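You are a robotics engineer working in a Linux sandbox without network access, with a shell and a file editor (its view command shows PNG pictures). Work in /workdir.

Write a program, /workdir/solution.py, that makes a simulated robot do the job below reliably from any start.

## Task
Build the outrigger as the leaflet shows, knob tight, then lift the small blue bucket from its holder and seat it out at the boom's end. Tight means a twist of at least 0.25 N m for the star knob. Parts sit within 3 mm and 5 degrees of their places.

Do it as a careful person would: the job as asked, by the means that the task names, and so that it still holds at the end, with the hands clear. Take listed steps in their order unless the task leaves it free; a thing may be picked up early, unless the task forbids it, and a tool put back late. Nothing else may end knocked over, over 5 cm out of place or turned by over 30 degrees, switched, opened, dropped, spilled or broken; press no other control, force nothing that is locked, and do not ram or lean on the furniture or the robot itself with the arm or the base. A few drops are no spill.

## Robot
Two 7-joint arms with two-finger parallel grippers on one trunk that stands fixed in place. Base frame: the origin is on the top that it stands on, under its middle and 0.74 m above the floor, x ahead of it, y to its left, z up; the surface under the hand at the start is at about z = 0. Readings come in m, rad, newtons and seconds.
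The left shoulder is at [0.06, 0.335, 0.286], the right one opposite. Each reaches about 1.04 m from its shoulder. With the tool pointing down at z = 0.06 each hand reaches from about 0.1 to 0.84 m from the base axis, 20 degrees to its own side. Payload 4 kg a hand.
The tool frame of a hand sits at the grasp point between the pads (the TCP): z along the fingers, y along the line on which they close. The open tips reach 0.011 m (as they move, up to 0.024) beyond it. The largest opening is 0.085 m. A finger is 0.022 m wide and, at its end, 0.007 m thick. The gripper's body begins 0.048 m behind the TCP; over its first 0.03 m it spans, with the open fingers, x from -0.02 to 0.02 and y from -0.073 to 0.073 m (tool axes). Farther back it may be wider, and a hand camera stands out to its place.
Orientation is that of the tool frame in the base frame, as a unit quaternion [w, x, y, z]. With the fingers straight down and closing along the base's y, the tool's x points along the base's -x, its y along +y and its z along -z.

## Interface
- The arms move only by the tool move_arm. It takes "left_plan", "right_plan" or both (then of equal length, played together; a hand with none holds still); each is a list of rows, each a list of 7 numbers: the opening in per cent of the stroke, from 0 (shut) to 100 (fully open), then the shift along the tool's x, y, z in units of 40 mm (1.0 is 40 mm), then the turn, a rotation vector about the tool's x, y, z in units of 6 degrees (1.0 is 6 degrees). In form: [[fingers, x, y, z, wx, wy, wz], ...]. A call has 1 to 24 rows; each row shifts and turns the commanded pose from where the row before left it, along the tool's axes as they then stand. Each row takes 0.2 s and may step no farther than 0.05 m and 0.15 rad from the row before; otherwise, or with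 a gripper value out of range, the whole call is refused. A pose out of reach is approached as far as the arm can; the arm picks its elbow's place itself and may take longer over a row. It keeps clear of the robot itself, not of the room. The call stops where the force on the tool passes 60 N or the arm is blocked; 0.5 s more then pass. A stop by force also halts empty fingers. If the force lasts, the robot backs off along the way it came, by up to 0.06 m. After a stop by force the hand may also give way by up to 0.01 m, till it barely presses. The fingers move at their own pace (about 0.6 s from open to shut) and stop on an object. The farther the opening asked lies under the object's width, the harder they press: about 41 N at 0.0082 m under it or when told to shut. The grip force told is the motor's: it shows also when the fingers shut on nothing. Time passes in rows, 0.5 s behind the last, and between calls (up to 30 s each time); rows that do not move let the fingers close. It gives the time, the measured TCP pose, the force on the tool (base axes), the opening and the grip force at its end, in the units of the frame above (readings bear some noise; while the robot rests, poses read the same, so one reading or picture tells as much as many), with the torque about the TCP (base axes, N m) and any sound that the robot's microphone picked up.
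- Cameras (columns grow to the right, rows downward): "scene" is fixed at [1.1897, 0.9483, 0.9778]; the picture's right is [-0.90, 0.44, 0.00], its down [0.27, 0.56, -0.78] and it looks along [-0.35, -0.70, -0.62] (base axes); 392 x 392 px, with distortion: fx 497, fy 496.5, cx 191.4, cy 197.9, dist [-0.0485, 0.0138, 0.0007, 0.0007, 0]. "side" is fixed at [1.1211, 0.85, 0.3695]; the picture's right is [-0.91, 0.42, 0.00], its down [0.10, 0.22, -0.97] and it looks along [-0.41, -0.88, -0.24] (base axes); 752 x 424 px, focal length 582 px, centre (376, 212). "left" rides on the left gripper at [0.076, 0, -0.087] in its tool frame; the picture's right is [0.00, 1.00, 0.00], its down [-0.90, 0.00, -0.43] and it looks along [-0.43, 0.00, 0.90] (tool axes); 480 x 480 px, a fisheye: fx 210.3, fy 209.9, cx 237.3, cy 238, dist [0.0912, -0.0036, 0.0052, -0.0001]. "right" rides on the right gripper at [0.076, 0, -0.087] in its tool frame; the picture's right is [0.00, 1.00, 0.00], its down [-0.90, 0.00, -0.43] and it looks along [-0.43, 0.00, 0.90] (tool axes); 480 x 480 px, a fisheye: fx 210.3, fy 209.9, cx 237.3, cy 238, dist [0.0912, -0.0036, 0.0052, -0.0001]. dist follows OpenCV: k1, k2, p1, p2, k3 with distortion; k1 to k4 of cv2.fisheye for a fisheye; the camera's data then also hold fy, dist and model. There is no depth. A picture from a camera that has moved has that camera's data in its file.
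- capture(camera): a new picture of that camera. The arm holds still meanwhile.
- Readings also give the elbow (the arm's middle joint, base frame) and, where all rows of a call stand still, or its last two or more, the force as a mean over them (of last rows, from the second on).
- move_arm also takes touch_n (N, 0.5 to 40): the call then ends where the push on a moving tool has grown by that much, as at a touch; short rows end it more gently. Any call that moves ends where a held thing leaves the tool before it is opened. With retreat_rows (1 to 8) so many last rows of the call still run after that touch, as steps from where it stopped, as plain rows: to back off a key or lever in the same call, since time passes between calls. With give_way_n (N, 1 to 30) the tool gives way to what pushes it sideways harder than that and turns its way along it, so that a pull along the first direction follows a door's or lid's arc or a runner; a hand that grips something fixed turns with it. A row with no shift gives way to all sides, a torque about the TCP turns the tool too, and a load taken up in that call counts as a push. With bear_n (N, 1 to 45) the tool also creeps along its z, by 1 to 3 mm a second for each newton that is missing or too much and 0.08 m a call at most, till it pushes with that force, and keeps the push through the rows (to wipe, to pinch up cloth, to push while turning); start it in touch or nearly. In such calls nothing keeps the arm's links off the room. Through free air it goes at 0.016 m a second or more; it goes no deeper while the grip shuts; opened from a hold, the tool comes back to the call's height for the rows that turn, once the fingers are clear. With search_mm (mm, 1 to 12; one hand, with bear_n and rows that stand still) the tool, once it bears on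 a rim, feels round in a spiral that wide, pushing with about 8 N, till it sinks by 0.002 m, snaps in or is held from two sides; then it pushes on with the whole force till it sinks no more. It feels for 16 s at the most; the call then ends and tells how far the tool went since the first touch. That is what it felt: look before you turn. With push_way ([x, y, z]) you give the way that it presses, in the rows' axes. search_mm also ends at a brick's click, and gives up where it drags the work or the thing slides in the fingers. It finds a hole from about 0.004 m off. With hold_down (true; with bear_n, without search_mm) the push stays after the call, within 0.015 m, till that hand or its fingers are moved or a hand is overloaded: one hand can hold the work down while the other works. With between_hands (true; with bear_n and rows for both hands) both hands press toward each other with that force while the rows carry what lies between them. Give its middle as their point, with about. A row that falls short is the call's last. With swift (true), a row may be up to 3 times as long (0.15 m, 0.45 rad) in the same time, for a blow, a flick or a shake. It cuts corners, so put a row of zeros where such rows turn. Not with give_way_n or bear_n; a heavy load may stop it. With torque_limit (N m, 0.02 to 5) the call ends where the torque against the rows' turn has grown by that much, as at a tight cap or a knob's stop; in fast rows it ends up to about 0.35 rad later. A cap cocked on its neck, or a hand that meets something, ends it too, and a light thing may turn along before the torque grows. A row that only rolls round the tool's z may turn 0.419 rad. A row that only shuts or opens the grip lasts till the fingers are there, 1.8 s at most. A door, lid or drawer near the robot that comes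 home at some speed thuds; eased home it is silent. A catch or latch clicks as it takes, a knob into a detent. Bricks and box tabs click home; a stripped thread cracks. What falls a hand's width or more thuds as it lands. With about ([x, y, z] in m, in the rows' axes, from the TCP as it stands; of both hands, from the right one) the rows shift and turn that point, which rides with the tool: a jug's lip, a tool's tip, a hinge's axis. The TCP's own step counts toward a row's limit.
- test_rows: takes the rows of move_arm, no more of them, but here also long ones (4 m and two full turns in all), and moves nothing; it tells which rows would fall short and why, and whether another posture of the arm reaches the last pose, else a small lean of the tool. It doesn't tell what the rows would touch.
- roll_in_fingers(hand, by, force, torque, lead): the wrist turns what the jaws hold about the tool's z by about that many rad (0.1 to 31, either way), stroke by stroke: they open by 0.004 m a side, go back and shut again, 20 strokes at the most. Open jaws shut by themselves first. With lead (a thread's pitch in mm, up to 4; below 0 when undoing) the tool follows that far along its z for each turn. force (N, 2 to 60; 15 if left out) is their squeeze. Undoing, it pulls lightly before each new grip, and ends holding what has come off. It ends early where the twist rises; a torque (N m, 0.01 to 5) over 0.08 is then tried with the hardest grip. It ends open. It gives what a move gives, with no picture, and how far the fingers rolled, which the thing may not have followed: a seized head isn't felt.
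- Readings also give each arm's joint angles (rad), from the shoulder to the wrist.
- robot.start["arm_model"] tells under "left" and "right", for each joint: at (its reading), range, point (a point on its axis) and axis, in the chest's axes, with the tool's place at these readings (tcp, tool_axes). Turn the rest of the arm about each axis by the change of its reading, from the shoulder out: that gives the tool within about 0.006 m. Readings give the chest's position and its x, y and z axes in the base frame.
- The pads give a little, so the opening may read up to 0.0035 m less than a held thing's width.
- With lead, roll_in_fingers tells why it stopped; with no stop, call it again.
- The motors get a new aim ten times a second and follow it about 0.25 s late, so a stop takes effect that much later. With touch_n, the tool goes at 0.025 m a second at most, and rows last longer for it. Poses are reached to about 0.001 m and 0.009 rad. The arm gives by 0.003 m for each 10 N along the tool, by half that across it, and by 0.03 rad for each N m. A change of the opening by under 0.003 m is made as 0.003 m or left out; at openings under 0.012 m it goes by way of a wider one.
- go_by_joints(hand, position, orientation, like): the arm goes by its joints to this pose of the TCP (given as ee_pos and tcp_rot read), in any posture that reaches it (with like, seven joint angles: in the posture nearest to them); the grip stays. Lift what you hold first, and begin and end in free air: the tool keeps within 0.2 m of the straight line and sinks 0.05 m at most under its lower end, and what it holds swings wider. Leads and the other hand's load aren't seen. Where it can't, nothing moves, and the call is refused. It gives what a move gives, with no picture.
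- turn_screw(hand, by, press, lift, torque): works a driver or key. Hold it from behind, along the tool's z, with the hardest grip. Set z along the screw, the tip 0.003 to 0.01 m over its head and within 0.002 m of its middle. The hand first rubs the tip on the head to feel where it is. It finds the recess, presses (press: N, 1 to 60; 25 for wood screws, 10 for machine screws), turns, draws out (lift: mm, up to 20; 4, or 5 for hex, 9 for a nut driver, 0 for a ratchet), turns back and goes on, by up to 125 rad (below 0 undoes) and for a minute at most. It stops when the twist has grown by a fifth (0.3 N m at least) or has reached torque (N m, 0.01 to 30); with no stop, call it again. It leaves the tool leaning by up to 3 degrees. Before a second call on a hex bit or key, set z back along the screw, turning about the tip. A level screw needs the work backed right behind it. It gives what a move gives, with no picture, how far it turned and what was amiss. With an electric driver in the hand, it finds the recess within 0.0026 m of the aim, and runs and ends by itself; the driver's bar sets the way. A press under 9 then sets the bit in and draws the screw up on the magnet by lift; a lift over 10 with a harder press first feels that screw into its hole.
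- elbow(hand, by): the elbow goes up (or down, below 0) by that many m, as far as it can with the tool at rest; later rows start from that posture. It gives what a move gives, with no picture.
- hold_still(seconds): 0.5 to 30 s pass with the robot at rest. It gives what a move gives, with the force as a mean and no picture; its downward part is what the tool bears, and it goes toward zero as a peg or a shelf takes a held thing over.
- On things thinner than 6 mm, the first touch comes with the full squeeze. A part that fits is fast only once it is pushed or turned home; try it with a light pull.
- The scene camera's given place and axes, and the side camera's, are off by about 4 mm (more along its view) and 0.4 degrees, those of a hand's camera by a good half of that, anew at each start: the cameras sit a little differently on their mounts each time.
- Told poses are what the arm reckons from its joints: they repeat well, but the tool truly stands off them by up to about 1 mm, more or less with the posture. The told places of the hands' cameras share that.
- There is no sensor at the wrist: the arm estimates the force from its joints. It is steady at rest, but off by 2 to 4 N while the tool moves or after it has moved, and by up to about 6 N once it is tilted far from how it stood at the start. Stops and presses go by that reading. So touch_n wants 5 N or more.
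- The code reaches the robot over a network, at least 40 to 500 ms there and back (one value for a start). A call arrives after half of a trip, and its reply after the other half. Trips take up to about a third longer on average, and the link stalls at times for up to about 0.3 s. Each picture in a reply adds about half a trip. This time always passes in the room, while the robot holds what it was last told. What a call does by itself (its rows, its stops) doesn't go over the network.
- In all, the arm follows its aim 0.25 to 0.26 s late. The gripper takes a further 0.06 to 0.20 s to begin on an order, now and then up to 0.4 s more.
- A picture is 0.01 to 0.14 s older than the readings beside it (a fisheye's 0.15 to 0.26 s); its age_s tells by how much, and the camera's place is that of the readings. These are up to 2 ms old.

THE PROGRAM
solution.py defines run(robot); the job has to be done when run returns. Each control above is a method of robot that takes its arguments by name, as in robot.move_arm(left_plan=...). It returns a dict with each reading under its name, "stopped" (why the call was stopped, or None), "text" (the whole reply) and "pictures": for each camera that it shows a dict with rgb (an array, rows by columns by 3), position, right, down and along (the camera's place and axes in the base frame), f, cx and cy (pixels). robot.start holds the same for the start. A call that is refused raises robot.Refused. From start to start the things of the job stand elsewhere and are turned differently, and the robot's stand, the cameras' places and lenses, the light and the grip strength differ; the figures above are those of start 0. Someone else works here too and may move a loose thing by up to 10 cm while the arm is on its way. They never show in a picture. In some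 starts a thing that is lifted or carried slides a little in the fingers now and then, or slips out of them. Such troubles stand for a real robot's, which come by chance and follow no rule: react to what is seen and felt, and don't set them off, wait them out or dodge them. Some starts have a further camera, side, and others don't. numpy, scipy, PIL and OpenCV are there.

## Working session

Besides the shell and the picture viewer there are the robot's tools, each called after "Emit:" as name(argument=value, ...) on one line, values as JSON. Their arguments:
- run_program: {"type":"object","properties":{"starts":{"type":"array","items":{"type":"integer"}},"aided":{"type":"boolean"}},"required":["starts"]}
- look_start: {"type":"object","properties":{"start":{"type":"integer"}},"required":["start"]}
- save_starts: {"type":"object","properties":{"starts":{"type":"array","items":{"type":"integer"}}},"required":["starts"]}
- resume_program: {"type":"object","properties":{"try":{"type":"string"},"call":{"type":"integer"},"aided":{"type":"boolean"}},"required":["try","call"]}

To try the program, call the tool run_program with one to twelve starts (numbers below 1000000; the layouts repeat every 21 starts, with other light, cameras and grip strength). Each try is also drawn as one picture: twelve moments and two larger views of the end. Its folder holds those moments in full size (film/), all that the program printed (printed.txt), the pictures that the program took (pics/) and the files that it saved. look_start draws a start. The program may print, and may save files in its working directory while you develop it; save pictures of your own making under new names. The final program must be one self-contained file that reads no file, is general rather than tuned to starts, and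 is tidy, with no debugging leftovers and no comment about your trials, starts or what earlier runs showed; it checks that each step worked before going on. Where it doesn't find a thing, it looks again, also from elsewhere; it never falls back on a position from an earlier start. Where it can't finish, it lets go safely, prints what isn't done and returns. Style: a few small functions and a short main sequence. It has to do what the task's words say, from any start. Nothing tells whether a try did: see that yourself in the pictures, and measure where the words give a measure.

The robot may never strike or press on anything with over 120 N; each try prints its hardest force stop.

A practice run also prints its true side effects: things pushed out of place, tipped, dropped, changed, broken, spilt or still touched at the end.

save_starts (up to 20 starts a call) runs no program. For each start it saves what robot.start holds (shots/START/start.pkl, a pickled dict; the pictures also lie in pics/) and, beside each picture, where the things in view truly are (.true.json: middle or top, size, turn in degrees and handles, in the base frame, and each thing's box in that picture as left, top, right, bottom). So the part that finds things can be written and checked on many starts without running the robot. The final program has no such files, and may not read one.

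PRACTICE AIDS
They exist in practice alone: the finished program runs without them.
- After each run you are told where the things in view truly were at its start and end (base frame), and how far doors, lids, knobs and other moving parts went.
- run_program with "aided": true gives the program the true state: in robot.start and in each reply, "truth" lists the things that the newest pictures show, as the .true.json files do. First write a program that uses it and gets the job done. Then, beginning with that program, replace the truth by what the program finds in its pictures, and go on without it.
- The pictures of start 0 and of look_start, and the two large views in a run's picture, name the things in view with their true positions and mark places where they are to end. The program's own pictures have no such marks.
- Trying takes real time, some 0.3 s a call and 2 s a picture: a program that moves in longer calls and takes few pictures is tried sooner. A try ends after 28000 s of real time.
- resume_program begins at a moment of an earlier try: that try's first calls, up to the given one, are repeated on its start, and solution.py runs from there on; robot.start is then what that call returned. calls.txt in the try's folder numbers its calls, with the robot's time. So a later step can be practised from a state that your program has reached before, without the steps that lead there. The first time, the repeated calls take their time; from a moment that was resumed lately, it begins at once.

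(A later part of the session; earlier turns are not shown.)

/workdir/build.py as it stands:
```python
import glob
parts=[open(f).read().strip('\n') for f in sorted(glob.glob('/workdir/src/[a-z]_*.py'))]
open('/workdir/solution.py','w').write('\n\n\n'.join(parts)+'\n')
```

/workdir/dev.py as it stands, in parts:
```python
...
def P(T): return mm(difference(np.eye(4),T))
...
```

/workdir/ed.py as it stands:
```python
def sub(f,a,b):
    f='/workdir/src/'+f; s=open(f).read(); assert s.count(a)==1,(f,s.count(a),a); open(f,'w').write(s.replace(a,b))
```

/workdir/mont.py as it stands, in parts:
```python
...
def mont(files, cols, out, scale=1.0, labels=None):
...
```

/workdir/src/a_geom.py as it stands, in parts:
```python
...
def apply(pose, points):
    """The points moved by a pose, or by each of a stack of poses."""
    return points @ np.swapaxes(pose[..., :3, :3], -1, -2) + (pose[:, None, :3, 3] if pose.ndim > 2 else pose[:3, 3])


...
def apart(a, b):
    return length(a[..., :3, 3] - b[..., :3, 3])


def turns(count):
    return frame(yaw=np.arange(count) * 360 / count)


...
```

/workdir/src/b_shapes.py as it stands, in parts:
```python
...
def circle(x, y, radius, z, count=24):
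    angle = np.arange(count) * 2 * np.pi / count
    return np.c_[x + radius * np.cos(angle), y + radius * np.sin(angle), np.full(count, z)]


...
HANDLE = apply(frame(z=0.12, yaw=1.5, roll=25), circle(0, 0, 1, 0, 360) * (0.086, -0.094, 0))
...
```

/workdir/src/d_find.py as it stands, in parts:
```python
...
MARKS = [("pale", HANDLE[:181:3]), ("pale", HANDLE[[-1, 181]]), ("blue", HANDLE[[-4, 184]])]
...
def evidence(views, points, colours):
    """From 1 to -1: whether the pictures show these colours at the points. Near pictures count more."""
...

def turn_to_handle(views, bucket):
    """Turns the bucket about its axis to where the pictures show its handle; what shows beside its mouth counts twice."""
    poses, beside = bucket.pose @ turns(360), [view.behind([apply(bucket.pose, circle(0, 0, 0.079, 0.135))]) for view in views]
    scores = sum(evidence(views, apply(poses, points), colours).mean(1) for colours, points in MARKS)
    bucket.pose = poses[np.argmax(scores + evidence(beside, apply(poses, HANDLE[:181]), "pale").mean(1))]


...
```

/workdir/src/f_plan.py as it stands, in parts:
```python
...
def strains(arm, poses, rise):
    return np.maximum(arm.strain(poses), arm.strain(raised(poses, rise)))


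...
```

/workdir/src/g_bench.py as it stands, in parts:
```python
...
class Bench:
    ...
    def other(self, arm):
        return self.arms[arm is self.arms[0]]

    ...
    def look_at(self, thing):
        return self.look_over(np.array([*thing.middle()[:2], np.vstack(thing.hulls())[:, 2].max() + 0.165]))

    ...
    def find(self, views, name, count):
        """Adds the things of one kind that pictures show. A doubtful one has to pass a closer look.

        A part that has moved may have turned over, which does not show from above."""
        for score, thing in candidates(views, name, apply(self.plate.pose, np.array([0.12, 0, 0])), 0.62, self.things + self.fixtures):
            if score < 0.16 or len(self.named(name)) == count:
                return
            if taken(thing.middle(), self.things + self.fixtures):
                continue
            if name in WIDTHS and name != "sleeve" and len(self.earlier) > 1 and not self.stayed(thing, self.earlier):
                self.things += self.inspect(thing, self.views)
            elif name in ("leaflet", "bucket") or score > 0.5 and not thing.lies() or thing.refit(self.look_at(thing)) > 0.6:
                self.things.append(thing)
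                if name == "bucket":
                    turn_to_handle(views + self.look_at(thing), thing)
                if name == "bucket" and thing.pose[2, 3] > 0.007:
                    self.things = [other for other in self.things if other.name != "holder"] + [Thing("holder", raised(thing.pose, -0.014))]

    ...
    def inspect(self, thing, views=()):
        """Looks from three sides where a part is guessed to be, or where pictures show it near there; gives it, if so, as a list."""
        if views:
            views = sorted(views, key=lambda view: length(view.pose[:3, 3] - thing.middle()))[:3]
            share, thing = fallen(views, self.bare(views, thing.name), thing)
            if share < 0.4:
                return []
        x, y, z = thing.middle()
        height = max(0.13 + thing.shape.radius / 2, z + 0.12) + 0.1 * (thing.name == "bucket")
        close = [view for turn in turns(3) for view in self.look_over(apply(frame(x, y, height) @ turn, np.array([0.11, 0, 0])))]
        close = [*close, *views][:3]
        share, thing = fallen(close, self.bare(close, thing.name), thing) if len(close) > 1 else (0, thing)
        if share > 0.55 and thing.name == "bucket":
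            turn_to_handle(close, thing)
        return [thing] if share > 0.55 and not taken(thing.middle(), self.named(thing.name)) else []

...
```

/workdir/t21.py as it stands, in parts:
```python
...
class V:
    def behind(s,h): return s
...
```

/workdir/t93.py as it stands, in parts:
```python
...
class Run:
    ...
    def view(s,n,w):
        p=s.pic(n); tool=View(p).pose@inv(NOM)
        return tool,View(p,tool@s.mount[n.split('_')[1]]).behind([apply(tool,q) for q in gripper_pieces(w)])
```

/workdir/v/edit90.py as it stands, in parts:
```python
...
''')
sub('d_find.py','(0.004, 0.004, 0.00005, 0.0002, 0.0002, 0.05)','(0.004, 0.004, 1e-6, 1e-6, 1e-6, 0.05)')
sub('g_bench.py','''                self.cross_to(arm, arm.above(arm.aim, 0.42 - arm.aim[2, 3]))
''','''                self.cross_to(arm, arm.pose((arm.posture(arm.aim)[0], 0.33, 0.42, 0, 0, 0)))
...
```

```bash
cd /workdir && grep -n -A3 "^def apart" src/a_geom.py && grep -n "^WIDTHS" src/*.py && cat > e3.py <<'E'
from ed import sub
sub('d_find.py','''def turn_to_handle(views, bucket):
    """Turns the bucket about its axis to where the pictures show its handle; what shows beside its mouth counts twice."""
    poses, beside = bucket.pose @ turns(360), [view.behind([apply(bucket.pose, circle(0, 0, 0.079, 0.135))]) for view in views]
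    scores = sum(evidence(views, apply(poses, points), colours).mean(1) for colours, points in MARKS)
    bucket.pose = poses[np.argmax(scores + evidence(beside, apply(poses, HANDLE[:181]), "pale").mean(1))]
''','''def turn_to_handle(views, bucket, earlier):
    """Turns the bucket about its axis to where the pictures show its handle; what shows beside its mouth counts twice.

    If it has not moved since it was last seen, it keeps that heading: the pale boom could be taken for the handle."""
    poses, beside = bucket.pose @ turns(360), [view.behind([apply(bucket.pose, circle(0, 0, 0.079, 0.135))]) for view in views]
    scores = sum(evidence(views, apply(poses, points), colours).mean(1) for colours, points in MARKS)
    scores += evidence(beside, apply(poses, HANDLE[:181]), "pale").mean(1)
    before = [other.pose for other in earlier if other.name == "bucket" and apart(other.pose, bucket.pose) < 0.006]
    bucket.pose = poses[np.argmax(poses[:, :3, 0] @ before[0][:3, 0] if before else scores)]
''')
sub('g_bench.py','turn_to_handle(views + self.look_at(thing), thing)','turn_to_handle(views + self.look_at(thing), thing, self.earlier)')
sub('g_bench.py','turn_to_handle(close, thing)','turn_to_handle(close, thing, self.earlier)')
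E
PYTHONPATH=. python3 e3.py && grep -n "turn_to_handle\|recognise" wrap.py stub*.py chaos.py; timeout 560 bash all21.sh | cut -c1-60,200-420 | grep -c -v FAIL; grep -l FAIL v/o1.txt v/o2.txt
```

```text
73:def apart(a, b):
74-    return length(a[..., :3, 3] - b[..., :3, 3])
75-
76-
src/f_plan.py:86:WIDTHS = {"riser": 0.036, "boom": 0.034, "knob": 0.04, "cross": 0.024, "sleeve": 0.0158, "bucket": 0.0087}
21
```

```bash
cd /workdir && python3 build.py && wc -l solution.py && awk 'length>140' solution.py && python3 -c "import solution; print('ok')" && cp solution.py old/solution_044.py && rm -rf old/src_044 && cp -r src old/src_044
```

```text
1545 solution.py
    options = [(costs + grasp.cost, arm, grasp, poses) for arm in arms for costs, grasp, poses in zip(strains(arm, picks, lift), ways, picks)]
ok
```

```bash
cd /workdir && python3 - <<'E'
from ed import sub
sub('f_plan.py','''    options = [(costs + grasp.cost, arm, grasp, poses) for arm in arms for costs, grasp, poses in zip(strains(arm, picks, lift), ways, picks)]
''','''    options = [(costs + grasp.cost, arm, grasp, poses)
               for arm in arms for costs, grasp, poses in zip(strains(arm, picks, lift), ways, picks)]
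''')
E
python3 build.py && awk 'length>140' solution.py; python3 -c "import solution; print('ok')" && cp solution.py old/solution_044.py && rm -rf old/src_044 && cp -r src old/src_044
```

```text
ok
```

Emit:
run_program(starts=[3012,3013,3014,3015,3016,3017,3018,3019,3020,3021,3022,3023])

```text
start 3012: the program ran to its end; ended at 818 s after 252 calls; force stops 0; side effects: none; picture: runs/044_start3012/film.png
truly, at the start (base frame, m): riser block middle [0.571, 0.011, 0.016], turned 148.0 degrees; boom middle [0.64, 0.081, 0.013], turned 140.0 degrees; carrier cross middle [0.239, 0.12, 0.024], turned -34.0 degrees; small bucket middle [0.694, -0.275, 0.082], turned 132.0 degrees; guide sleeve middle [0.464, -0.014, 0.041], turned -16.0 degrees; guide sleeve middle [0.389, 0.094, 0.029], turned 121.0 degrees; guide sleeve middle [0.397, 0.356, 0.029], turned -157.0 degrees; guide sleeve middle [0.495, 0.212, 0.029], turned 142.0 degrees; star knob middle [0.767, -0.133, 0.009], turned 107.0 degrees; outrigger leaflet middle [0.326, -0.27, 0.133], turned 136.0 degrees; small bucket handle middle [0.735, -0.239, 0.109], turned to -25.0 degrees (shut -25.0, open 205.0); peg strip middle [0.368, 0.311, 0.013], turned 135.0 degrees; small bucket holder middle [0.694, -0.275, 0.03], turned 132.0 degrees
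truly, at the end (base frame, m): riser block middle [0.512, -0.081, 0.028], turned 135.0 degrees; boom middle [0.463, -0.032, 0.056], turned 135.0 degrees; carrier cross middle [0.368, 0.063, 0.08], turned -45.0 degrees; small bucket middle [0.368, 0.064, 0.138], turned 134.0 degrees; guide sleeve middle [0.421, 0.116, 0.099], turned -21.0 degrees; guide sleeve middle [0.315, 0.011, 0.099], turned 108.0 degrees; guide sleeve middle [0.42, 0.011, 0.099], turned 149.0 degrees; guide sleeve middle [0.316, 0.116, 0.099], turned 126.0 degrees; star knob middle [0.544, -0.113, 0.065], turned 66.0 degrees; small bucket handle middle [0.407, 0.102, 0.165], turned to -25.0 degrees (shut -25.0, open 205.0); outrigger leaflet middle [0.326, -0.27, 0.133], turned 136.0 degrees; peg strip middle [0.368, 0.311, 0.013], turned 135.0 degrees
truly, parts that move: small bucket handle turns from -25 (shut) to 205 (open) degrees: -25 at the start, -25 to -25 on the way, -25 at the end; light switch rocker turns from -7 (shut) to 7 (open) degrees: 7 at the start, 7 to 7 on the way, 7 at the end
Looking again: the riser is not where it was.
The outrigger is built, the knob is tight and the bucket is seated.

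start 3013: the program ran to its end; ended at 697 s after 215 calls; force stops 0; side effects: none; picture: runs/044_start3013/film.png
truly, at the start (base frame, m): riser block middle [0.242, -0.289, 0.016], turned 0.0 degrees; boom middle [0.389, -0.401, 0.013], turned -3.0 degrees; carrier cross middle [0.718, -0.185, 0.024], turned 88.0 degrees; small bucket middle [0.005, -0.163, 0.082], turned -7.0 degrees; guide sleeve middle [0.38, -0.283, 0.029], turned 172.0 degrees; guide sleeve middle [0.54, -0.191, 0.029], turned -33.0 degrees; guide sleeve middle [0.535, -0.147, 0.029], turned -40.0 degrees; guide sleeve middle [0.527, -0.274, 0.029], turned 131.0 degrees; star knob middle [0.17, -0.392, 0.009], turned 106.0 degrees; outrigger leaflet middle [0.29, 0.065, 0.133], turned -2.0 degrees
truly, at the end (base frame, m): riser block middle [0.281, -0.205, 0.028], turned 0.0 degrees; boom middle [0.35, -0.205, 0.056], turned 0.0 degrees; carrier cross middle [0.485, -0.205, 0.08], turned 180.0 degrees; small bucket middle [0.484, -0.206, 0.138], turned 0.0 degrees; guide sleeve middle [0.559, -0.206, 0.099], turned -178.0 degrees; guide sleeve middle [0.485, -0.131, 0.099], turned -52.0 degrees; guide sleeve middle [0.484, -0.28, 0.099], turned -21.0 degrees; guide sleeve middle [0.411, -0.206, 0.099], turned 169.0 degrees; star knob middle [0.235, -0.205, 0.065], turned 156.0 degrees; small bucket handle middle [0.484, -0.26, 0.165], turned to -25.0 degrees (shut -25.0, open 205.0); outrigger leaflet middle [0.29, 0.065, 0.133], turned -2.0 degrees; peg strip middle [0.66, -0.38, 0.013], turned 0.0 degrees
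truly, parts that move: small bucket handle turns from -25 (shut) to 205 (open) degrees: -25 at the start, -25 to -25 on the way, -25 at the end; light switch rocker turns from -7 (shut) to 7 (open) degrees: 7 at the start, 7 to 7 on the way, 7 at the end
The outrigger is built, the knob is tight and the bucket is seated.

start 3014: the program ran to its end; ended at 882 s after 263 calls; force stops 0; side effects: none; picture: runs/044_start3014/film.png
truly, at the start (base frame, m): riser block middle [0.597, -0.015, 0.016], turned 142.0 degrees; boom middle [0.65, 0.03, 0.013], turned 133.0 degrees; carrier cross middle [0.153, 0.177, 0.024], turned -72.0 degrees; small bucket middle [0.694, -0.273, 0.082], turned 153.0 degrees; guide sleeve middle [0.372, 0.047, 0.029], turned -164.0 degrees; guide sleeve middle [0.256, 0.345, 0.029], turned -46.0 degrees; guide sleeve middle [0.48, 0.078, 0.029], turned 2.0 degrees; guide sleeve middle [0.49, 0.155, 0.029], turned 102.0 degrees; star knob middle [0.808, -0.141, 0.009], turned -111.0 degrees; outrigger leaflet middle [0.315, -0.277, 0.133], turned 140.0 degrees; small bucket handle middle [0.719, -0.224, 0.109], turned to -25.0 degrees (shut -25.0, open 205.0); peg strip middle [0.368, 0.311, 0.013], turned 135.0 degrees; small bucket holder middle [0.694, -0.273, 0.03], turned 153.0 degrees
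truly, at the end (base frame, m): riser block middle [0.513, -0.082, 0.028], turned 135.0 degrees; boom middle [0.463, -0.033, 0.056], turned 135.0 degrees; carrier cross middle [0.367, 0.062, 0.08], turned -135.0 degrees; small bucket middle [0.367, 0.059, 0.138], turned 130.0 degrees; guide sleeve middle [0.315, 0.115, 0.099], turned -169.0 degrees; guide sleeve middle [0.314, 0.01, 0.099], turned -128.0 degrees; guide sleeve middle [0.419, 0.115, 0.099], turned -3.0 degrees; guide sleeve middle [0.419, 0.01, 0.099], turned 61.0 degrees; star knob middle [0.544, -0.113, 0.065], turned -148.0 degrees; small bucket handle middle [0.409, 0.094, 0.165], turned to -25.0 degrees (shut -25.0, open 205.0); outrigger leaflet middle [0.315, -0.277, 0.133], turned 140.0 degrees; mug middle [0.615, -0.601, 0.048], turned -25.0 degrees
truly, parts that move: small bucket handle turns from -25 (shut) to 205 (open) degrees: -25 at the start, -25 to -25 on the way, -25 at the end; light switch rocker turns from -7 (shut) to 7 (open) degrees: 7 at the start, 7 to 7 on the way, 7 at the end
Looking again: the sleeve is not in the fingers.
Looking again: the bucket is not on its seat.
The outrigger is built, the knob is tight and the bucket is seated.

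start 3015: the program ran to its end; ended at 835 s after 253 calls; force stops 0; side effects: none; picture: runs/044_start3015/film.png
truly, at the start (base frame, m): riser block middle [0.443, -0.152, 0.016], turned -56.0 degrees; boom middle [0.606, 0.012, 0.013], turned -50.0 degrees; carrier cross middle [0.298, 0.124, 0.024], turned -42.0 degrees; small bucket middle [0.683, -0.31, 0.082], turned 129.0 degrees; guide sleeve middle [0.279, 0.439, 0.029], turned -73.0 degrees; guide sleeve middle [0.321, 0.263, 0.029], turned 152.0 degrees; guide sleeve middle [0.447, 0.198, 0.029], turned -178.0 degrees; guide sleeve middle [0.149, 0.092, 0.029], turned -140.0 degrees; star knob middle [0.748, -0.141, 0.009], turned 99.0 degrees; outrigger leaflet middle [0.257, -0.208, 0.133], turned 137.0 degrees; peg strip middle [0.368, 0.311, 0.013], turned 135.0 degrees; small bucket handle middle [0.725, -0.276, 0.109], turned to -25.0 degrees (shut -25.0, open 205.0); small bucket holder middle [0.683, -0.31, 0.03], turned 129.0 degrees
truly, at the end (base frame, m): riser block middle [0.513, -0.082, 0.028], turned -45.0 degrees; boom middle [0.463, -0.031, 0.056], turned 135.0 degrees; carrier cross middle [0.368, 0.064, 0.08], turned -45.0 degrees; small bucket middle [0.367, 0.064, 0.138], turned 136.0 degrees; guide sleeve middle [0.421, 0.012, 0.099], turned -119.0 degrees; guide sleeve middle [0.315, 0.116, 0.099], turned 146.0 degrees; guide sleeve middle [0.316, 0.011, 0.099], turned 167.0 degrees; guide sleeve middle [0.42, 0.117, 0.099], turned -165.0 degrees; star knob middle [0.544, -0.113, 0.065], turned 74.0 degrees; small bucket handle middle [0.405, 0.103, 0.165], turned to -25.0 degrees (shut -25.0, open 205.0); outrigger leaflet middle [0.257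, -0.208, 0.133], turned 137.0 degrees; peg strip middle [0.368, 0.311, 0.013], turned 135.0 degrees
truly, parts that move: small bucket handle turns from -25 (shut) to 205 (open) degrees: -25 at the start, -25 to -25 on the way, -25 at the end
Looking again: the riser is not where it was.
The outrigger is built, the knob is tight and the bucket is seated.

start 3016: the program ran to its end; ended at 616 s after 207 calls; force stops 0; side effects: none; picture: runs/044_start3016/film.png
truly, at the start (base frame, m): riser block middle [0.634, -0.075, 0.016], turned -40.0 degrees; boom middle [0.826, -0.167, 0.013], turned 86.0 degrees; carrier cross middle [0.613, 0.303, 0.024], turned -107.0 degrees; small bucket middle [0.717, -0.488, 0.082], turned 54.0 degrees; guide sleeve middle [0.744, -0.149, 0.029], turned 148.0 degrees; guide sleeve middle [0.743, -0.034, 0.029], turned -169.0 degrees; guide sleeve middle [0.51, 0.126, 0.029], turned 110.0 degrees; guide sleeve middle [0.611, 0.048, 0.029], turned 154.0 degrees; star knob middle [0.734, -0.285, 0.009], turned -52.0 degrees; outrigger leaflet middle [0.385, -0.213, 0.133], turned 103.0 degrees; calculator middle [0.31, 0.35, 0.01], turned 104.0 degrees; peg strip middle [0.78, 0.16, 0.013], turned 90.0 degrees
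truly, at the end (base frame, m): riser block middle [0.605, -0.219, 0.028], turned -90.0 degrees; boom middle [0.605, -0.151, 0.056], turned 90.0 degrees; carrier cross middle [0.606, -0.015, 0.08], turned -89.0 degrees; small bucket middle [0.606, -0.015, 0.138], turned 93.0 degrees; guide sleeve middle [0.607, -0.089, 0.099], turned 158.0 degrees; guide sleeve middle [0.68, -0.014, 0.099], turned -159.0 degrees; guide sleeve middle [0.532, -0.016, 0.099], turned 92.0 degrees; guide sleeve middle [0.605, 0.058, 0.099], turned -157.0 degrees; star knob middle [0.605, -0.265, 0.065], turned -85.0 degrees; small bucket handle middle [0.66, -0.012, 0.165], turned to -25.0 degrees (shut -25.0, open 205.0); outrigger leaflet middle [0.385, -0.213, 0.133], turned 103.0 degrees; calculator middle [0.31, 0.35, 0.01], turned 104.0 degrees; peg strip middle [0.78, 0.16, 0.013], turned 90.0 degrees
truly, parts that move: small bucket handle turns from -25 (shut) to 205 (open) degrees: -25 at the start, -25 to -25 on the way, -25 at the end; light switch rocker turns from -7 (shut) to 7 (open) degrees: 7 at the start, 7 to 7 on the way, 7 at the end
The outrigger is built, the knob is tight and the bucket is seated.

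start 3017: the program ran to its end; ended at 639 s after 187 calls; force stops 0; side effects: none; picture: runs/044_start3017/film.png
truly, at the start (base frame, m): riser block middle [0.609, -0.023, 0.016], turned -53.0 degrees; boom middle [0.615, 0.084, 0.013], turned 136.0 degrees; carrier cross middle [0.175, 0.097, 0.024], turned -43.0 degrees; small bucket middle [0.692, -0.26, 0.082], turned 137.0 degrees; guide sleeve middle [0.652, 0.111, 0.029], turned -97.0 degrees; guide sleeve middle [0.463, 0.203, 0.029], turned -108.0 degrees; guide sleeve middle [0.261, 0.336, 0.029], turned 93.0 degrees; guide sleeve middle [0.378, -0.012, 0.029], turned -75.0 degrees; star knob middle [0.796, -0.104, 0.009], turned 179.0 degrees; peg strip middle [0.368, 0.311, 0.013], turned 135.0 degrees; outrigger leaflet middle [0.345, -0.263, 0.133], turned 123.0 degrees
truly, at the end (base frame, m): riser block middle [0.513, -0.081, 0.028], turned -45.0 degrees; boom middle [0.464, -0.032, 0.056], turned 135.0 degrees; carrier cross middle [0.368, 0.063, 0.08], turned -45.0 degrees; small bucket middle [0.368, 0.064, 0.138], turned 135.0 degrees; guide sleeve middle [0.42, 0.116, 0.099], turned -112.0 degrees; guide sleeve middle [0.316, 0.116, 0.099], turned -133.0 degrees; guide sleeve middle [0.421, 0.011, 0.099], turned 39.0 degrees; guide sleeve middle [0.316, 0.011, 0.099], turned -171.0 degrees; star knob middle [0.544, -0.113, 0.065], turned 151.0 degrees; small bucket handle middle [0.407, 0.102, 0.165], turned to -25.0 degrees (shut -25.0, open 205.0); outrigger leaflet middle [0.345, -0.263, 0.133], turned 123.0 degrees; peg strip middle [0.368, 0.311, 0.013], turned 135.0 degrees
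truly, parts that move: small bucket handle turns from -25 (shut) to 205 (open) degrees: -25 at the start, -25 to -25 on the way, -25 at the end; light switch rocker turns from -7 (shut) to 7 (open) degrees: 7 at the start, 7 to 7 on the way, 7 at the end
The outrigger is built, the knob is tight and the bucket is seated.

start 3018: the program ran to its end; ended at 620 s after 189 calls; force stops 0; side effects: none; picture: runs/044_start3018/film.png
truly, at the start (base frame, m): riser block middle [0.544, -0.163, 0.016], turned -92.0 degrees; boom middle [0.396, -0.378, 0.013], turned 1.0 degrees; carrier cross middle [0.837, -0.115, 0.024], turned 97.0 degrees; small bucket middle [0.107, -0.181, 0.082], turned 2.0 degrees; guide sleeve middle [0.679, -0.21, 0.029], turned 170.0 degrees; guide sleeve middle [0.436, -0.259, 0.029], turned -32.0 degrees; guide sleeve middle [0.671, -0.123, 0.029], turned 82.0 degrees; guide sleeve middle [0.721, -0.388, 0.029], turned -156.0 degrees; star knob middle [0.366, -0.234, 0.009], turned 156.0 degrees; outrigger leaflet middle [0.466, 0.098, 0.133], turned 16.0 degrees; peg strip middle [0.71, -0.33, 0.013], turned 0.0 degrees; small bucket handle middle [0.109, -0.235, 0.109], turned to -25.0 degrees (shut -25.0, open 205.0)
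truly, at the end (base frame, m): riser block middle [0.331, -0.156, 0.028], turned 0.0 degrees; boom middle [0.4, -0.155, 0.056], turned 0.0 degrees; carrier cross middle [0.536, -0.155, 0.08], turned -180.0 degrees; small bucket middle [0.536, -0.156, 0.138], turned 0.0 degrees; guide sleeve middle [0.536, -0.229, 0.099], turned 171.0 degrees; guide sleeve middle [0.535, -0.081, 0.099], turned -12.0 degrees; guide sleeve middle [0.462, -0.155, 0.099], turned 83.0 degrees; guide sleeve middle [0.61, -0.154, 0.099], turned -135.0 degrees; star knob middle [0.285, -0.155, 0.065], turned 144.0 degrees; small bucket handle middle [0.537, -0.21, 0.165], turned to -25.0 degrees (shut -25.0, open 205.0); outrigger leaflet middle [0.466, 0.098, 0.133], turned 16.0 degrees; peg strip middle [0.71, -0.33, 0.013], turned 0.0 degrees
truly, parts that move: small bucket handle turns from -25 (shut) to 205 (open) degrees: -25 at the start, -25 to -25 on the way, -25 at the end
The outrigger is built, the knob is tight and the bucket is seated.

start 3019: the program ran to its end; ended at 718 s after 237 calls; force stops 0; side effects: none; picture: runs/044_start3019/film.png
truly, at the start (base frame, m): riser block middle [0.595, -0.013, 0.016], turned 132.0 degrees; boom middle [0.577, 0.108, 0.013], turned 134.0 degrees; carrier cross middle [0.337, 0.133, 0.024], turned -126.0 degrees; small bucket middle [0.7, -0.266, 0.082], turned 125.0 degrees; guide sleeve middle [0.436, 0.058, 0.029], turned 69.0 degrees; guide sleeve middle [0.551, -0.075, 0.041], turned 133.0 degrees; guide sleeve middle [0.494, 0.058, 0.029], turned 35.0 degrees; guide sleeve middle [0.525, 0.243, 0.029], turned -140.0 degrees; star knob middle [0.754, -0.016, 0.009], turned -17.0 degrees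; outrigger leaflet middle [0.255, -0.158, 0.133], turned 132.0 degrees; peg strip middle [0.368, 0.311, 0.013], turned 135.0 degrees; small bucket handle middle [0.745, -0.235, 0.109], turned to -25.0 degrees (shut -25.0, open 205.0); small bucket holder middle [0.7, -0.266, 0.03], turned 125.0 degrees
truly, at the end (base frame, m): riser block middle [0.513, -0.082, 0.028], turned 135.0 degrees; boom middle [0.463, -0.032, 0.056], turned 135.0 degrees; carrier cross middle [0.369, 0.064, 0.08], turned -135.0 degrees; small bucket middle [0.369, 0.064, 0.138], turned 135.0 degrees; guide sleeve middle [0.421, 0.116, 0.099], turned 56.0 degrees; guide sleeve middle [0.316, 0.012, 0.099], turned 118.0 degrees; guide sleeve middle [0.421, 0.011, 0.099], turned 21.0 degrees; guide sleeve middle [0.317, 0.116, 0.099], turned -166.0 degrees; star knob middle [0.544, -0.113, 0.065], turned -55.0 degrees; small bucket handle middle [0.408, 0.102, 0.165], turned to -25.0 degrees (shut -25.0, open 205.0); outrigger leaflet middle [0.255, -0.158, 0.133], turned 132.0 degrees; peg strip middle [0.368, 0.311, 0.013], turned 135.0 degrees
truly, parts that move: small bucket handle turns from -25 (shut) to 205 (open) degrees: -25 at the start, -25 to -25 on the way, -25 at the end; light switch rocker turns from -7 (shut) to 7 (open) degrees: 7 at the start, 7 to 7 on the way, 7 at the end
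The outrigger is built, the knob is tight and the bucket is seated.

start 3020: the program ran to its end; ended at 701 s after 227 calls; force stops 0; side effects: none; picture: runs/044_start3020/film.png
truly, at the start (base frame, m): riser block middle [0.698, -0.269, 0.016], turned 80.0 degrees; boom middle [0.802, -0.221, 0.013], turned 86.0 degrees; carrier cross middle [0.649, 0.032, 0.024], turned -88.0 degrees; small bucket middle [0.592, -0.493, 0.082], turned 103.0 degrees; guide sleeve middle [0.725, -0.099, 0.029], turned 35.0 degrees; guide sleeve middle [0.809, -0.016, 0.029], turned 27.0 degrees; guide sleeve middle [0.571, 0.185, 0.029], turned 102.0 degrees; guide sleeve middle [0.649, 0.246, 0.029], turned 10.0 degrees; star knob middle [0.758, -0.489, 0.009], turned 5.0 degrees; outrigger leaflet middle [0.319, -0.247, 0.133], turned 103.0 degrees; small bucket handle middle [0.645, -0.481, 0.109], turned to -25.0 degrees (shut -25.0, open 205.0); small bucket holder middle [0.592, -0.493, 0.03], turned 103.0 degrees; calculator middle [0.31, 0.35, 0.01], turned 104.0 degrees
truly, at the end (base frame, m): riser block middle [0.605, -0.22, 0.028], turned 90.0 degrees; boom middle [0.605, -0.15, 0.056], turned 90.0 degrees; carrier cross middle [0.605, -0.014, 0.08], turned -90.0 degrees; small bucket middle [0.605, -0.015, 0.138], turned 89.0 degrees; guide sleeve middle [0.531, -0.014, 0.099], turned 45.0 degrees; guide sleeve middle [0.605, -0.088, 0.099], turned -4.0 degrees; guide sleeve middle [0.605, 0.06, 0.099], turned 90.0 degrees; guide sleeve middle [0.679, -0.014, 0.099], turned -9.0 degrees; star knob middle [0.605, -0.265, 0.065], turned -5.0 degrees; small bucket handle middle [0.659, -0.016, 0.165], turned to -25.0 degrees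 (shut -25.0, open 205.0); outrigger leaflet middle [0.319, -0.247, 0.133], turned 103.0 degrees; calculator middle [0.31, 0.35, 0.01], turned 104.0 degrees; peg strip middle [0.78, 0.16, 0.013], turned 90.0 degrees
truly, parts that move: small bucket handle turns from -25 (shut) to 205 (open) degrees: -25 at the start, -25 to -25 on the way, -25 at the end; light switch rocker turns from -7 (shut) to 7 (open) degrees: 7 at the start, 7 to 7 on the way, 7 at the end
Looking again: the right arm fell short.
The outrigger is built, the knob is tight and the bucket is seated.

start 3021: the program ran to its end; ended at 670 s after 226 calls; force stops 0; side effects: none; picture: runs/044_start3021/film.png
truly, at the start (base frame, m): riser block middle [0.707, -0.232, 0.016], turned 94.0 degrees; boom middle [0.82, -0.14, 0.013], turned 91.0 degrees; carrier cross middle [0.62, 0.27, 0.024], turned -131.0 degrees; small bucket middle [0.557, -0.485, 0.082], turned 103.0 degrees; guide sleeve middle [0.597, -0.207, 0.041], turned -93.0 degrees; guide sleeve middle [0.792, 0.324, 0.029], turned 103.0 degrees; guide sleeve middle [0.629, -0.003, 0.029], turned 154.0 degrees; guide sleeve middle [0.757, -0.025, 0.029], turned 5.0 degrees; star knob middle [0.764, -0.444, 0.009], turned -125.0 degrees; outrigger leaflet middle [0.428, -0.144, 0.133], turned 82.0 degrees; calculator middle [0.31, 0.35, 0.01], turned 104.0 degrees; small bucket handle middle [0.61, -0.473, 0.109], turned to -25.0 degrees (shut -25.0, open 205.0); peg strip middle [0.78, 0.16, 0.013], turned 90.0 degrees
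truly, at the end (base frame, m): riser block middle [0.606, -0.219, 0.028], turned 90.0 degrees; boom middle [0.605, -0.15, 0.056], turned 90.0 degrees; carrier cross middle [0.604, -0.015, 0.08], turned -90.0 degrees; small bucket middle [0.605, -0.016, 0.138], turned 90.0 degrees; guide sleeve middle [0.53, -0.015, 0.099], turned -135.0 degrees; guide sleeve middle [0.605, -0.089, 0.099], turned 64.0 degrees; guide sleeve middle [0.604, 0.059, 0.099], turned 145.0 degrees; guide sleeve middle [0.678, -0.015, 0.099], turned 4.0 degrees; star knob middle [0.605, -0.265, 0.065], turned -139.0 degrees; small bucket handle middle [0.66, -0.017, 0.165], turned to -25.0 degrees (shut -25.0, open 205.0); outrigger leaflet middle [0.428, -0.144, 0.133], turned 82.0 degrees; peg strip middle [0.78, 0.16, 0.013], turned 90.0 degrees
truly, parts that move: small bucket handle turns from -25 (shut) to 205 (open) degrees: -25 at the start, -25 to -25 on the way, -25 at the end; light switch rocker turns from -7 (shut) to 7 (open) degrees: 7 at the start, 7 to 7 on the way, 7 at the end
The outrigger is built, the knob is tight and the bucket is seated.

start 3022: the program ran to its end; ended at 991 s after 282 calls; force stops 0; side effects: none; picture: runs/044_start3022/film.png
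truly, at the start (base frame, m): riser block middle [0.574, -0.051, 0.016], turned 133.0 degrees; boom middle [0.518, 0.106, 0.013], turned 136.0 degrees; carrier cross middle [0.222, 0.166, 0.024], turned -112.0 degrees; small bucket middle [0.576, -0.348, 0.082], turned 115.0 degrees; guide sleeve middle [0.367, 0.061, 0.029], turned -124.0 degrees; guide sleeve middle [0.325, 0.373, 0.029], turned 145.0 degrees; guide sleeve middle [0.362, 0.318, 0.029], turned 171.0 degrees; guide sleeve middle [0.098, 0.235, 0.029], turned 136.0 degrees; star knob middle [0.72, -0.065, 0.009], turned 164.0 degrees; outrigger leaflet middle [0.221, -0.192, 0.133], turned 142.0 degrees; peg strip middle [0.297, 0.311, 0.013], turned 135.0 degrees; small bucket handle middle [0.626, -0.325, 0.109], turned to -25.0 degrees (shut -25.0, open 205.0); small bucket holder middle [0.576, -0.348, 0.03], turned 115.0 degrees
truly, at the end (base frame, m): riser block middle [0.442, -0.082, 0.028], turned 135.0 degrees; boom middle [0.392, -0.032, 0.056], turned 135.0 degrees; carrier cross middle [0.297, 0.064, 0.08], turned -135.0 degrees; small bucket middle [0.296, 0.064, 0.138], turned 134.0 degrees; guide sleeve middle [0.244, 0.011, 0.099], turned -112.0 degrees; guide sleeve middle [0.245, 0.116, 0.099], turned 90.0 degrees; guide sleeve middle [0.349, 0.116, 0.099], turned 164.0 degrees; guide sleeve middle [0.349, 0.012, 0.099], turned -41.0 degrees; star knob middle [0.474, -0.113, 0.065], turned 140.0 degrees; small bucket handle middle [0.335, 0.102, 0.165], turned to -25.0 degrees (shut -25.0, open 205.0); outrigger leaflet middle [0.221, -0.192, 0.133], turned 142.0 degrees; peg strip middle [0.297, 0.311, 0.013], turned 135.0 degrees
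truly, parts that move: small bucket handle turns from -25 (shut) to 205 (open) degrees: -25 at the start, -25 to -25 on the way, -25 at the end
Looking again: the knob is not where it was.
Looking again: the held thing left the tool.
The outrigger is built, the knob is tight and the bucket is seated.

start 3023: the program ran to its end; ended at 732 s after 238 calls; force stops 0; side effects: none; picture: runs/044_start3023/film.png
truly, at the start (base frame, m): riser block middle [0.584, -0.025, 0.016], turned 2.0 degrees; boom middle [0.81, -0.165, 0.013], turned 96.0 degrees; carrier cross middle [0.485, 0.165, 0.024], turned -91.0 degrees; small bucket middle [0.613, -0.504, 0.082], turned 115.0 degrees; guide sleeve middle [0.543, -0.076, 0.029], turned 45.0 degrees; guide sleeve middle [0.699, 0.277, 0.029], turned 85.0 degrees; guide sleeve middle [0.612, 0.078, 0.029], turned 139.0 degrees; guide sleeve middle [0.714, 0.108, 0.029], turned 136.0 degrees; star knob middle [0.738, -0.131, 0.009], turned 98.0 degrees; outrigger leaflet middle [0.328, -0.224, 0.133], turned 77.0 degrees; calculator middle [0.31, 0.35, 0.01], turned 104.0 degrees; small bucket handle middle [0.662, -0.48, 0.109], turned to -25.0 degrees (shut -25.0, open 205.0)
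truly, at the end (base frame, m): riser block middle [0.605, -0.22, 0.028], turned 90.0 degrees; boom middle [0.605, -0.15, 0.056], turned 90.0 degrees; carrier cross middle [0.604, -0.015, 0.08], turned -90.0 degrees; small bucket middle [0.606, -0.015, 0.138], turned 90.0 degrees; guide sleeve middle [0.604, 0.059, 0.099], turned 54.0 degrees; guide sleeve middle [0.53, -0.015, 0.099], turned 46.0 degrees; guide sleeve middle [0.604, -0.089, 0.099], turned 139.0 degrees; guide sleeve middle [0.679, -0.014, 0.099], turned 124.0 degrees; star knob middle [0.605, -0.265, 0.065], turned 41.0 degrees; small bucket handle middle [0.66, -0.016, 0.165], turned to -25.0 degrees (shut -25.0, open 205.0); outrigger leaflet middle [0.328, -0.224, 0.133], turned 77.0 degrees; peg strip middle [0.78, 0.16, 0.013], turned 90.0 degrees
truly, parts that move: small bucket handle turns from -25 (shut) to 205 (open) degrees: -25 at the start, -25 to -25 on the way, -25 at the end; light switch rocker turns from -7 (shut) to 7 (open) degrees: 7 at the start, 7 to 7 on the way, 7 at the end
The outrigger is built, the knob is tight and the bucket is seated.
```

```bash
cd /workdir && ls runs/044_start3014 runs/044_start3014/pics | head -30 | tr '\n' ' '; tail -62 runs/044_start3014/calls.txt | cut -c1-200; cat t93.py
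```

```text
runs/044_start3014: calls.txt film film.png pics printed.txt solution.py  runs/044_start3014/pics: 000_left.json 000_left.png 000_right.json 000_right.png 000_scene.json 000_scene.png 000_side.json 000_side.png 004_right.json 004_right.png 008_left.json 008_left.png 012_right.json 012_right.png 018_right.json 018_right.png 026_left.json 026_left.png 029_right.json 029_right.png 032_left.json 202 710.2 s move_arm
203 714.5 s move_arm
204 714.8 s capture
205 719.9 s move_arm
206 720.2 s capture
207 727.1 s move_arm
208 731.3 s move_arm
209 735.5 s move_arm
210 739.2 s move_arm
211 742.8 s move_arm
212 743.1 s capture
213 745.5 s move_arm
214 748.0 s move_arm
215 749.9 s move_arm
216 752.1 s move_arm
217 752.4 s capture
218 757.5 s move_arm
219 761.9 s move_arm
220 762.1 s capture
221 764.6 s move_arm
222 767.7 s move_arm
223 769.7 s move_arm
224 771.9 s move_arm
225 774.2 s move_arm
226 774.5 s capture
227 780.0 s move_arm
228 780.2 s capture
229 782.6 s move_arm
230 785.1 s move_arm
231 787.0 s move_arm
232 789.9 s move_arm
233 790.1 s capture
234 794.6 s move_arm
235 798.4 s move_arm
236 798.6 s capture
237 801.1 s move_arm
238 805.1 s move_arm
239 807.1 s move_arm
240 809.3 s move_arm
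241 811.7 s move_arm
242 812.0 s capture
243 816.6 s move_arm
244 822.7 s move_arm
245 828.7 s move_arm
246 829.0 s capture
247 832.7 s move_arm
248 833.0 s capture
249 836.2 s move_arm
250 836.5 s capture
251 841.8 s move_arm
252 846.3 s move_arm
253 846.6 s capture
254 850.9 s move_arm
255 854.6 s move_arm
256 857.6 s move_arm
257 857.9 s capture
258 862.8 s move_arm
259 866.9 s move_arm
260 871.5 s move_arm
261 876.4 s move_arm
262 881.3 s move_arm
263 881.6 s capture
from dev import *
import json, types
NOM=frame(0.076,0,-0.087,pitch=-25.48)@frame(yaw=90)
class Run:
    def __init__(s,d): s.d='runs/'+d+'/pics/'; s.mount={k:camera_mount(s.pic('000_'+k)) for k in ('left','right')}
    def pic(s,n):
        p=json.load(open(s.d+n+'.json')); p['rgb']=cv2.imread(s.d+n+'.png')[...,::-1].copy(); return p
    def view(s,n,w):
        p=s.pic(n); tool=View(p).pose@inv(NOM)
        return tool,View(p,tool@s.mount[n.split('_')[1]]).behind([apply(tool,q) for q in gripper_pieces(w)])
```

View /workdir/runs/044_start3014/film.png

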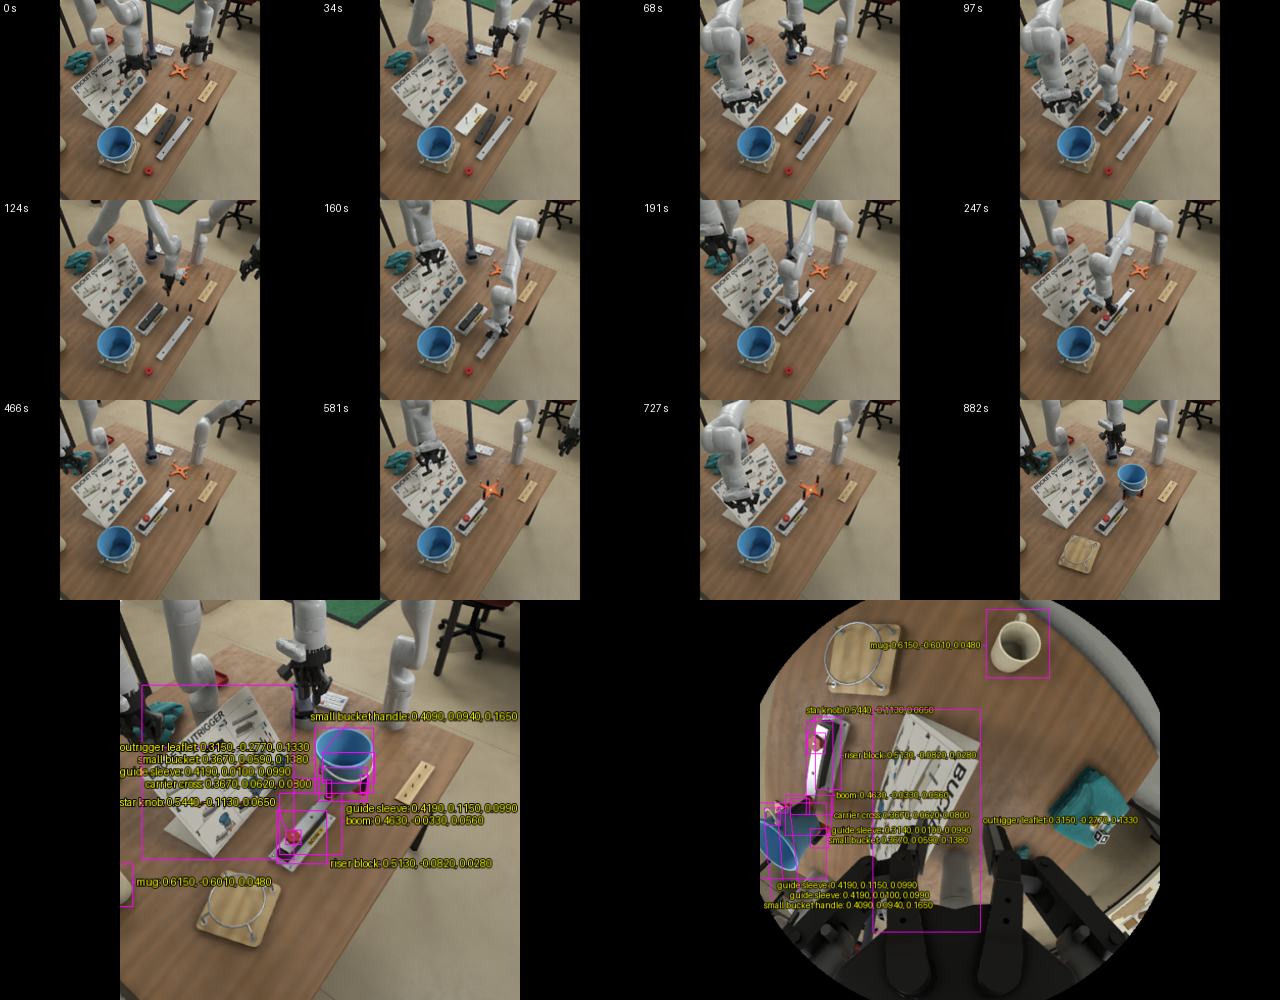

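```bash
cd /workdir && ls runs/044_start3014/pics | grep png | tail -18 | tr '\n' ' '; cat dev.py | head -60; cat src/e_arm.py | sed -n 1,200p | grep -n "def look" -A8; grep -n "bucket" src/f_plan.py
```

```text
231_right.png 236_right.png 242_left.png 244_right.png 251_right.png 256_right.png 259_right.png 266_right.png 268_right.png 273_right.png 276_right.png 283_right.png 287_left.png 289_right.png 291_left.png 294_right.png 299_right.png 305_left.png import pickle, sys, time, glob, os, collections
for f in sorted(glob.glob('/workdir/src/[a-z]_*.py')): exec(compile(open(f).read(), f, 'exec'))
np.set_printoptions(precision=2,suppress=True,linewidth=200)
sys.path.insert(0,'/workdir')
from mont import mont
def draw(view, items, scale=3, crop=None, gamma=0.8):
    im=(255*(view.picture['rgb'][...,::-1]/255.)**gamma).astype(np.uint8)
    im=im.copy(); edge=cv2.morphologyEx((view.clear>0).astype(np.uint8),cv2.MORPH_GRADIENT,np.ones((2,2)))>0
    im[edge]=(im[edge]*0.5+[100,0,100]).astype(np.uint8)
    im=cv2.resize(im,None,fx=scale,fy=scale,interpolation=cv2.INTER_CUBIC)
    for shape,pose in items:
        if isinstance(shape,str): shape=SHAPES[shape]
        pts=shape.outline(apply(inv(pose),view.pose[:3,3]))[0].mean(1) if shape.edges else shape.skin
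        for p in view.pixels(apply(pose,pts)):
            cv2.circle(im,tuple(np.round(((p+.5)*scale-.5)*8).clip(-1e5,1e5).astype(int).tolist()),8 if scale>1 else 2,(0,255,0),-1,cv2.LINE_AA,3)
    if crop: im=im[crop[1]*scale:crop[3]*scale,crop[0]*scale:crop[2]*scale]
    return im
def mm(d): return np.r_[d[:3]*1000,np.degrees(d[3:])]
def P(T): return mm(difference(np.eye(4),T))
def load(f):
    d=pickle.load(open(f,'rb')); v=View(d['pic'],d['tool']@d['mount']).behind([apply(d['tool'],p) for p in gripper_pieces(d['width'])]); v.d=d; return v
130:    def look(self, picture=None):
131-        """What the hand's camera sees past the gripper."""
132-        picture = picture or self.robot.capture(camera=self.side)["pictures"][self.side]
133-        return View(picture, self.tool @ self.mount).behind([apply(self.tool, piece) for piece in gripper_pieces(self.width)])
6:# Ways to travel, the best first: room at the ends, least height, berth round the bucket, pace, detours.
41:    The load goes round the bucket's mouth if it can: what fell in there could not be fetched out."""
86:WIDTHS = {"riser": 0.036, "boom": 0.034, "knob": 0.04, "cross": 0.024, "sleeve": 0.0158, "bucket": 0.0087}
87:SYMMETRY = {"riser": 2, "boom": 1, "knob": 72, "cross": 4, "sleeve": 36, "bucket": 1}
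97:         "bucket": [(frame(yaw=turn) @ frame(0, 0.072, 0.107, roll=-8.5) @ frame(yaw=yaw), abs(turn) / 150)
107:           "bucket": [(turn @ frame(0, 0.073, 0.118, roll=-8.5), 0.0087, 0) for turn in turns(24) if abs(turn[0, 0]) > 0.3]}
134:            if free and (grasp.pose[2, 2] < 0 or thing.name != "bucket"):
```

```bash
cd /workdir && cat > t97.py <<'E'
from t93 import *
r=Run('044_start3014')
names=sorted(f[:-4] for f in os.listdir(r.d) if f.endswith('.png'))[-22:]
ims=[]
for n in names:
    tool,v=r.view(n,.03); print(n,P(tool).round(1))
    im=v.picture['rgb'][...,::-1].copy(); cv2.putText(im,n,(10,30),0,1,(0,255,255),2); ims.append(im)
mont(ims[2:],5,'v/m.png',0.6)
E
python3 t97.py
```

```text
210_right [ 255.2  341.6  114.2  -98.6 -140.2   -8.6]
224_left [ 273.6   61.6  289.6 -161.9   77.6    0.1]
226_right [ 654.3 -195.6  319.1 -178.8  -19.9    0.6]
228_left [ 495.6   53.6  319.  -172.9   49.9    0.1]
231_right [320.7 102.  319.4 157.1  87.9   0.6]
236_right [ 158.8  190.6  320.6 -138.6 -114.7    0.4]
242_left [271.3 -14.2 321.6 156.8 -88.1   0.6]
244_right [ 623.6 -277.2  315.3  179.8    8.2    0.2]
251_right [ 256.1  342.1  113.6  -72.4 -154.6   -6.9]
256_right [ 255.5  343.5   84.3  -74.2 -153.6   -6.3]
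259_right [ 312.5    8.7  192.7 -167.3  -53.   -14.7]
266_right [ 311.2    8.1  187.8 -167.6  -53.2  -15.3]
268_right [ 659.4 -340.2  196.8 -167.5   38.2   -2.9]
273_right [ 660.4 -340.8  204.4 -167.1   38.1   -2.8]
276_right [ 313.5   11.5  286.1 -158.5   65.6   -5.8]
283_right [ 313.2   10.7  256.6 -158.5   65.6   -5.8]
287_left [315.7 105.5 372.9 168.5 -62.8  -0.1]
289_right [ 655.4 -194.   320.  -178.7  -20.1   -0.3]
291_left [ 495.7   54.   320.2 -172.8   50.1   -0.5]
294_right [ 320.   100.7  322.5 -156.6  -88.    -0.2]
299_right [ 158.6  189.9  320.3 -138.3 -115.1    0.4]
305_left [ 271.1  -16.3  318.5 -157.1   87.6    0.4]
```

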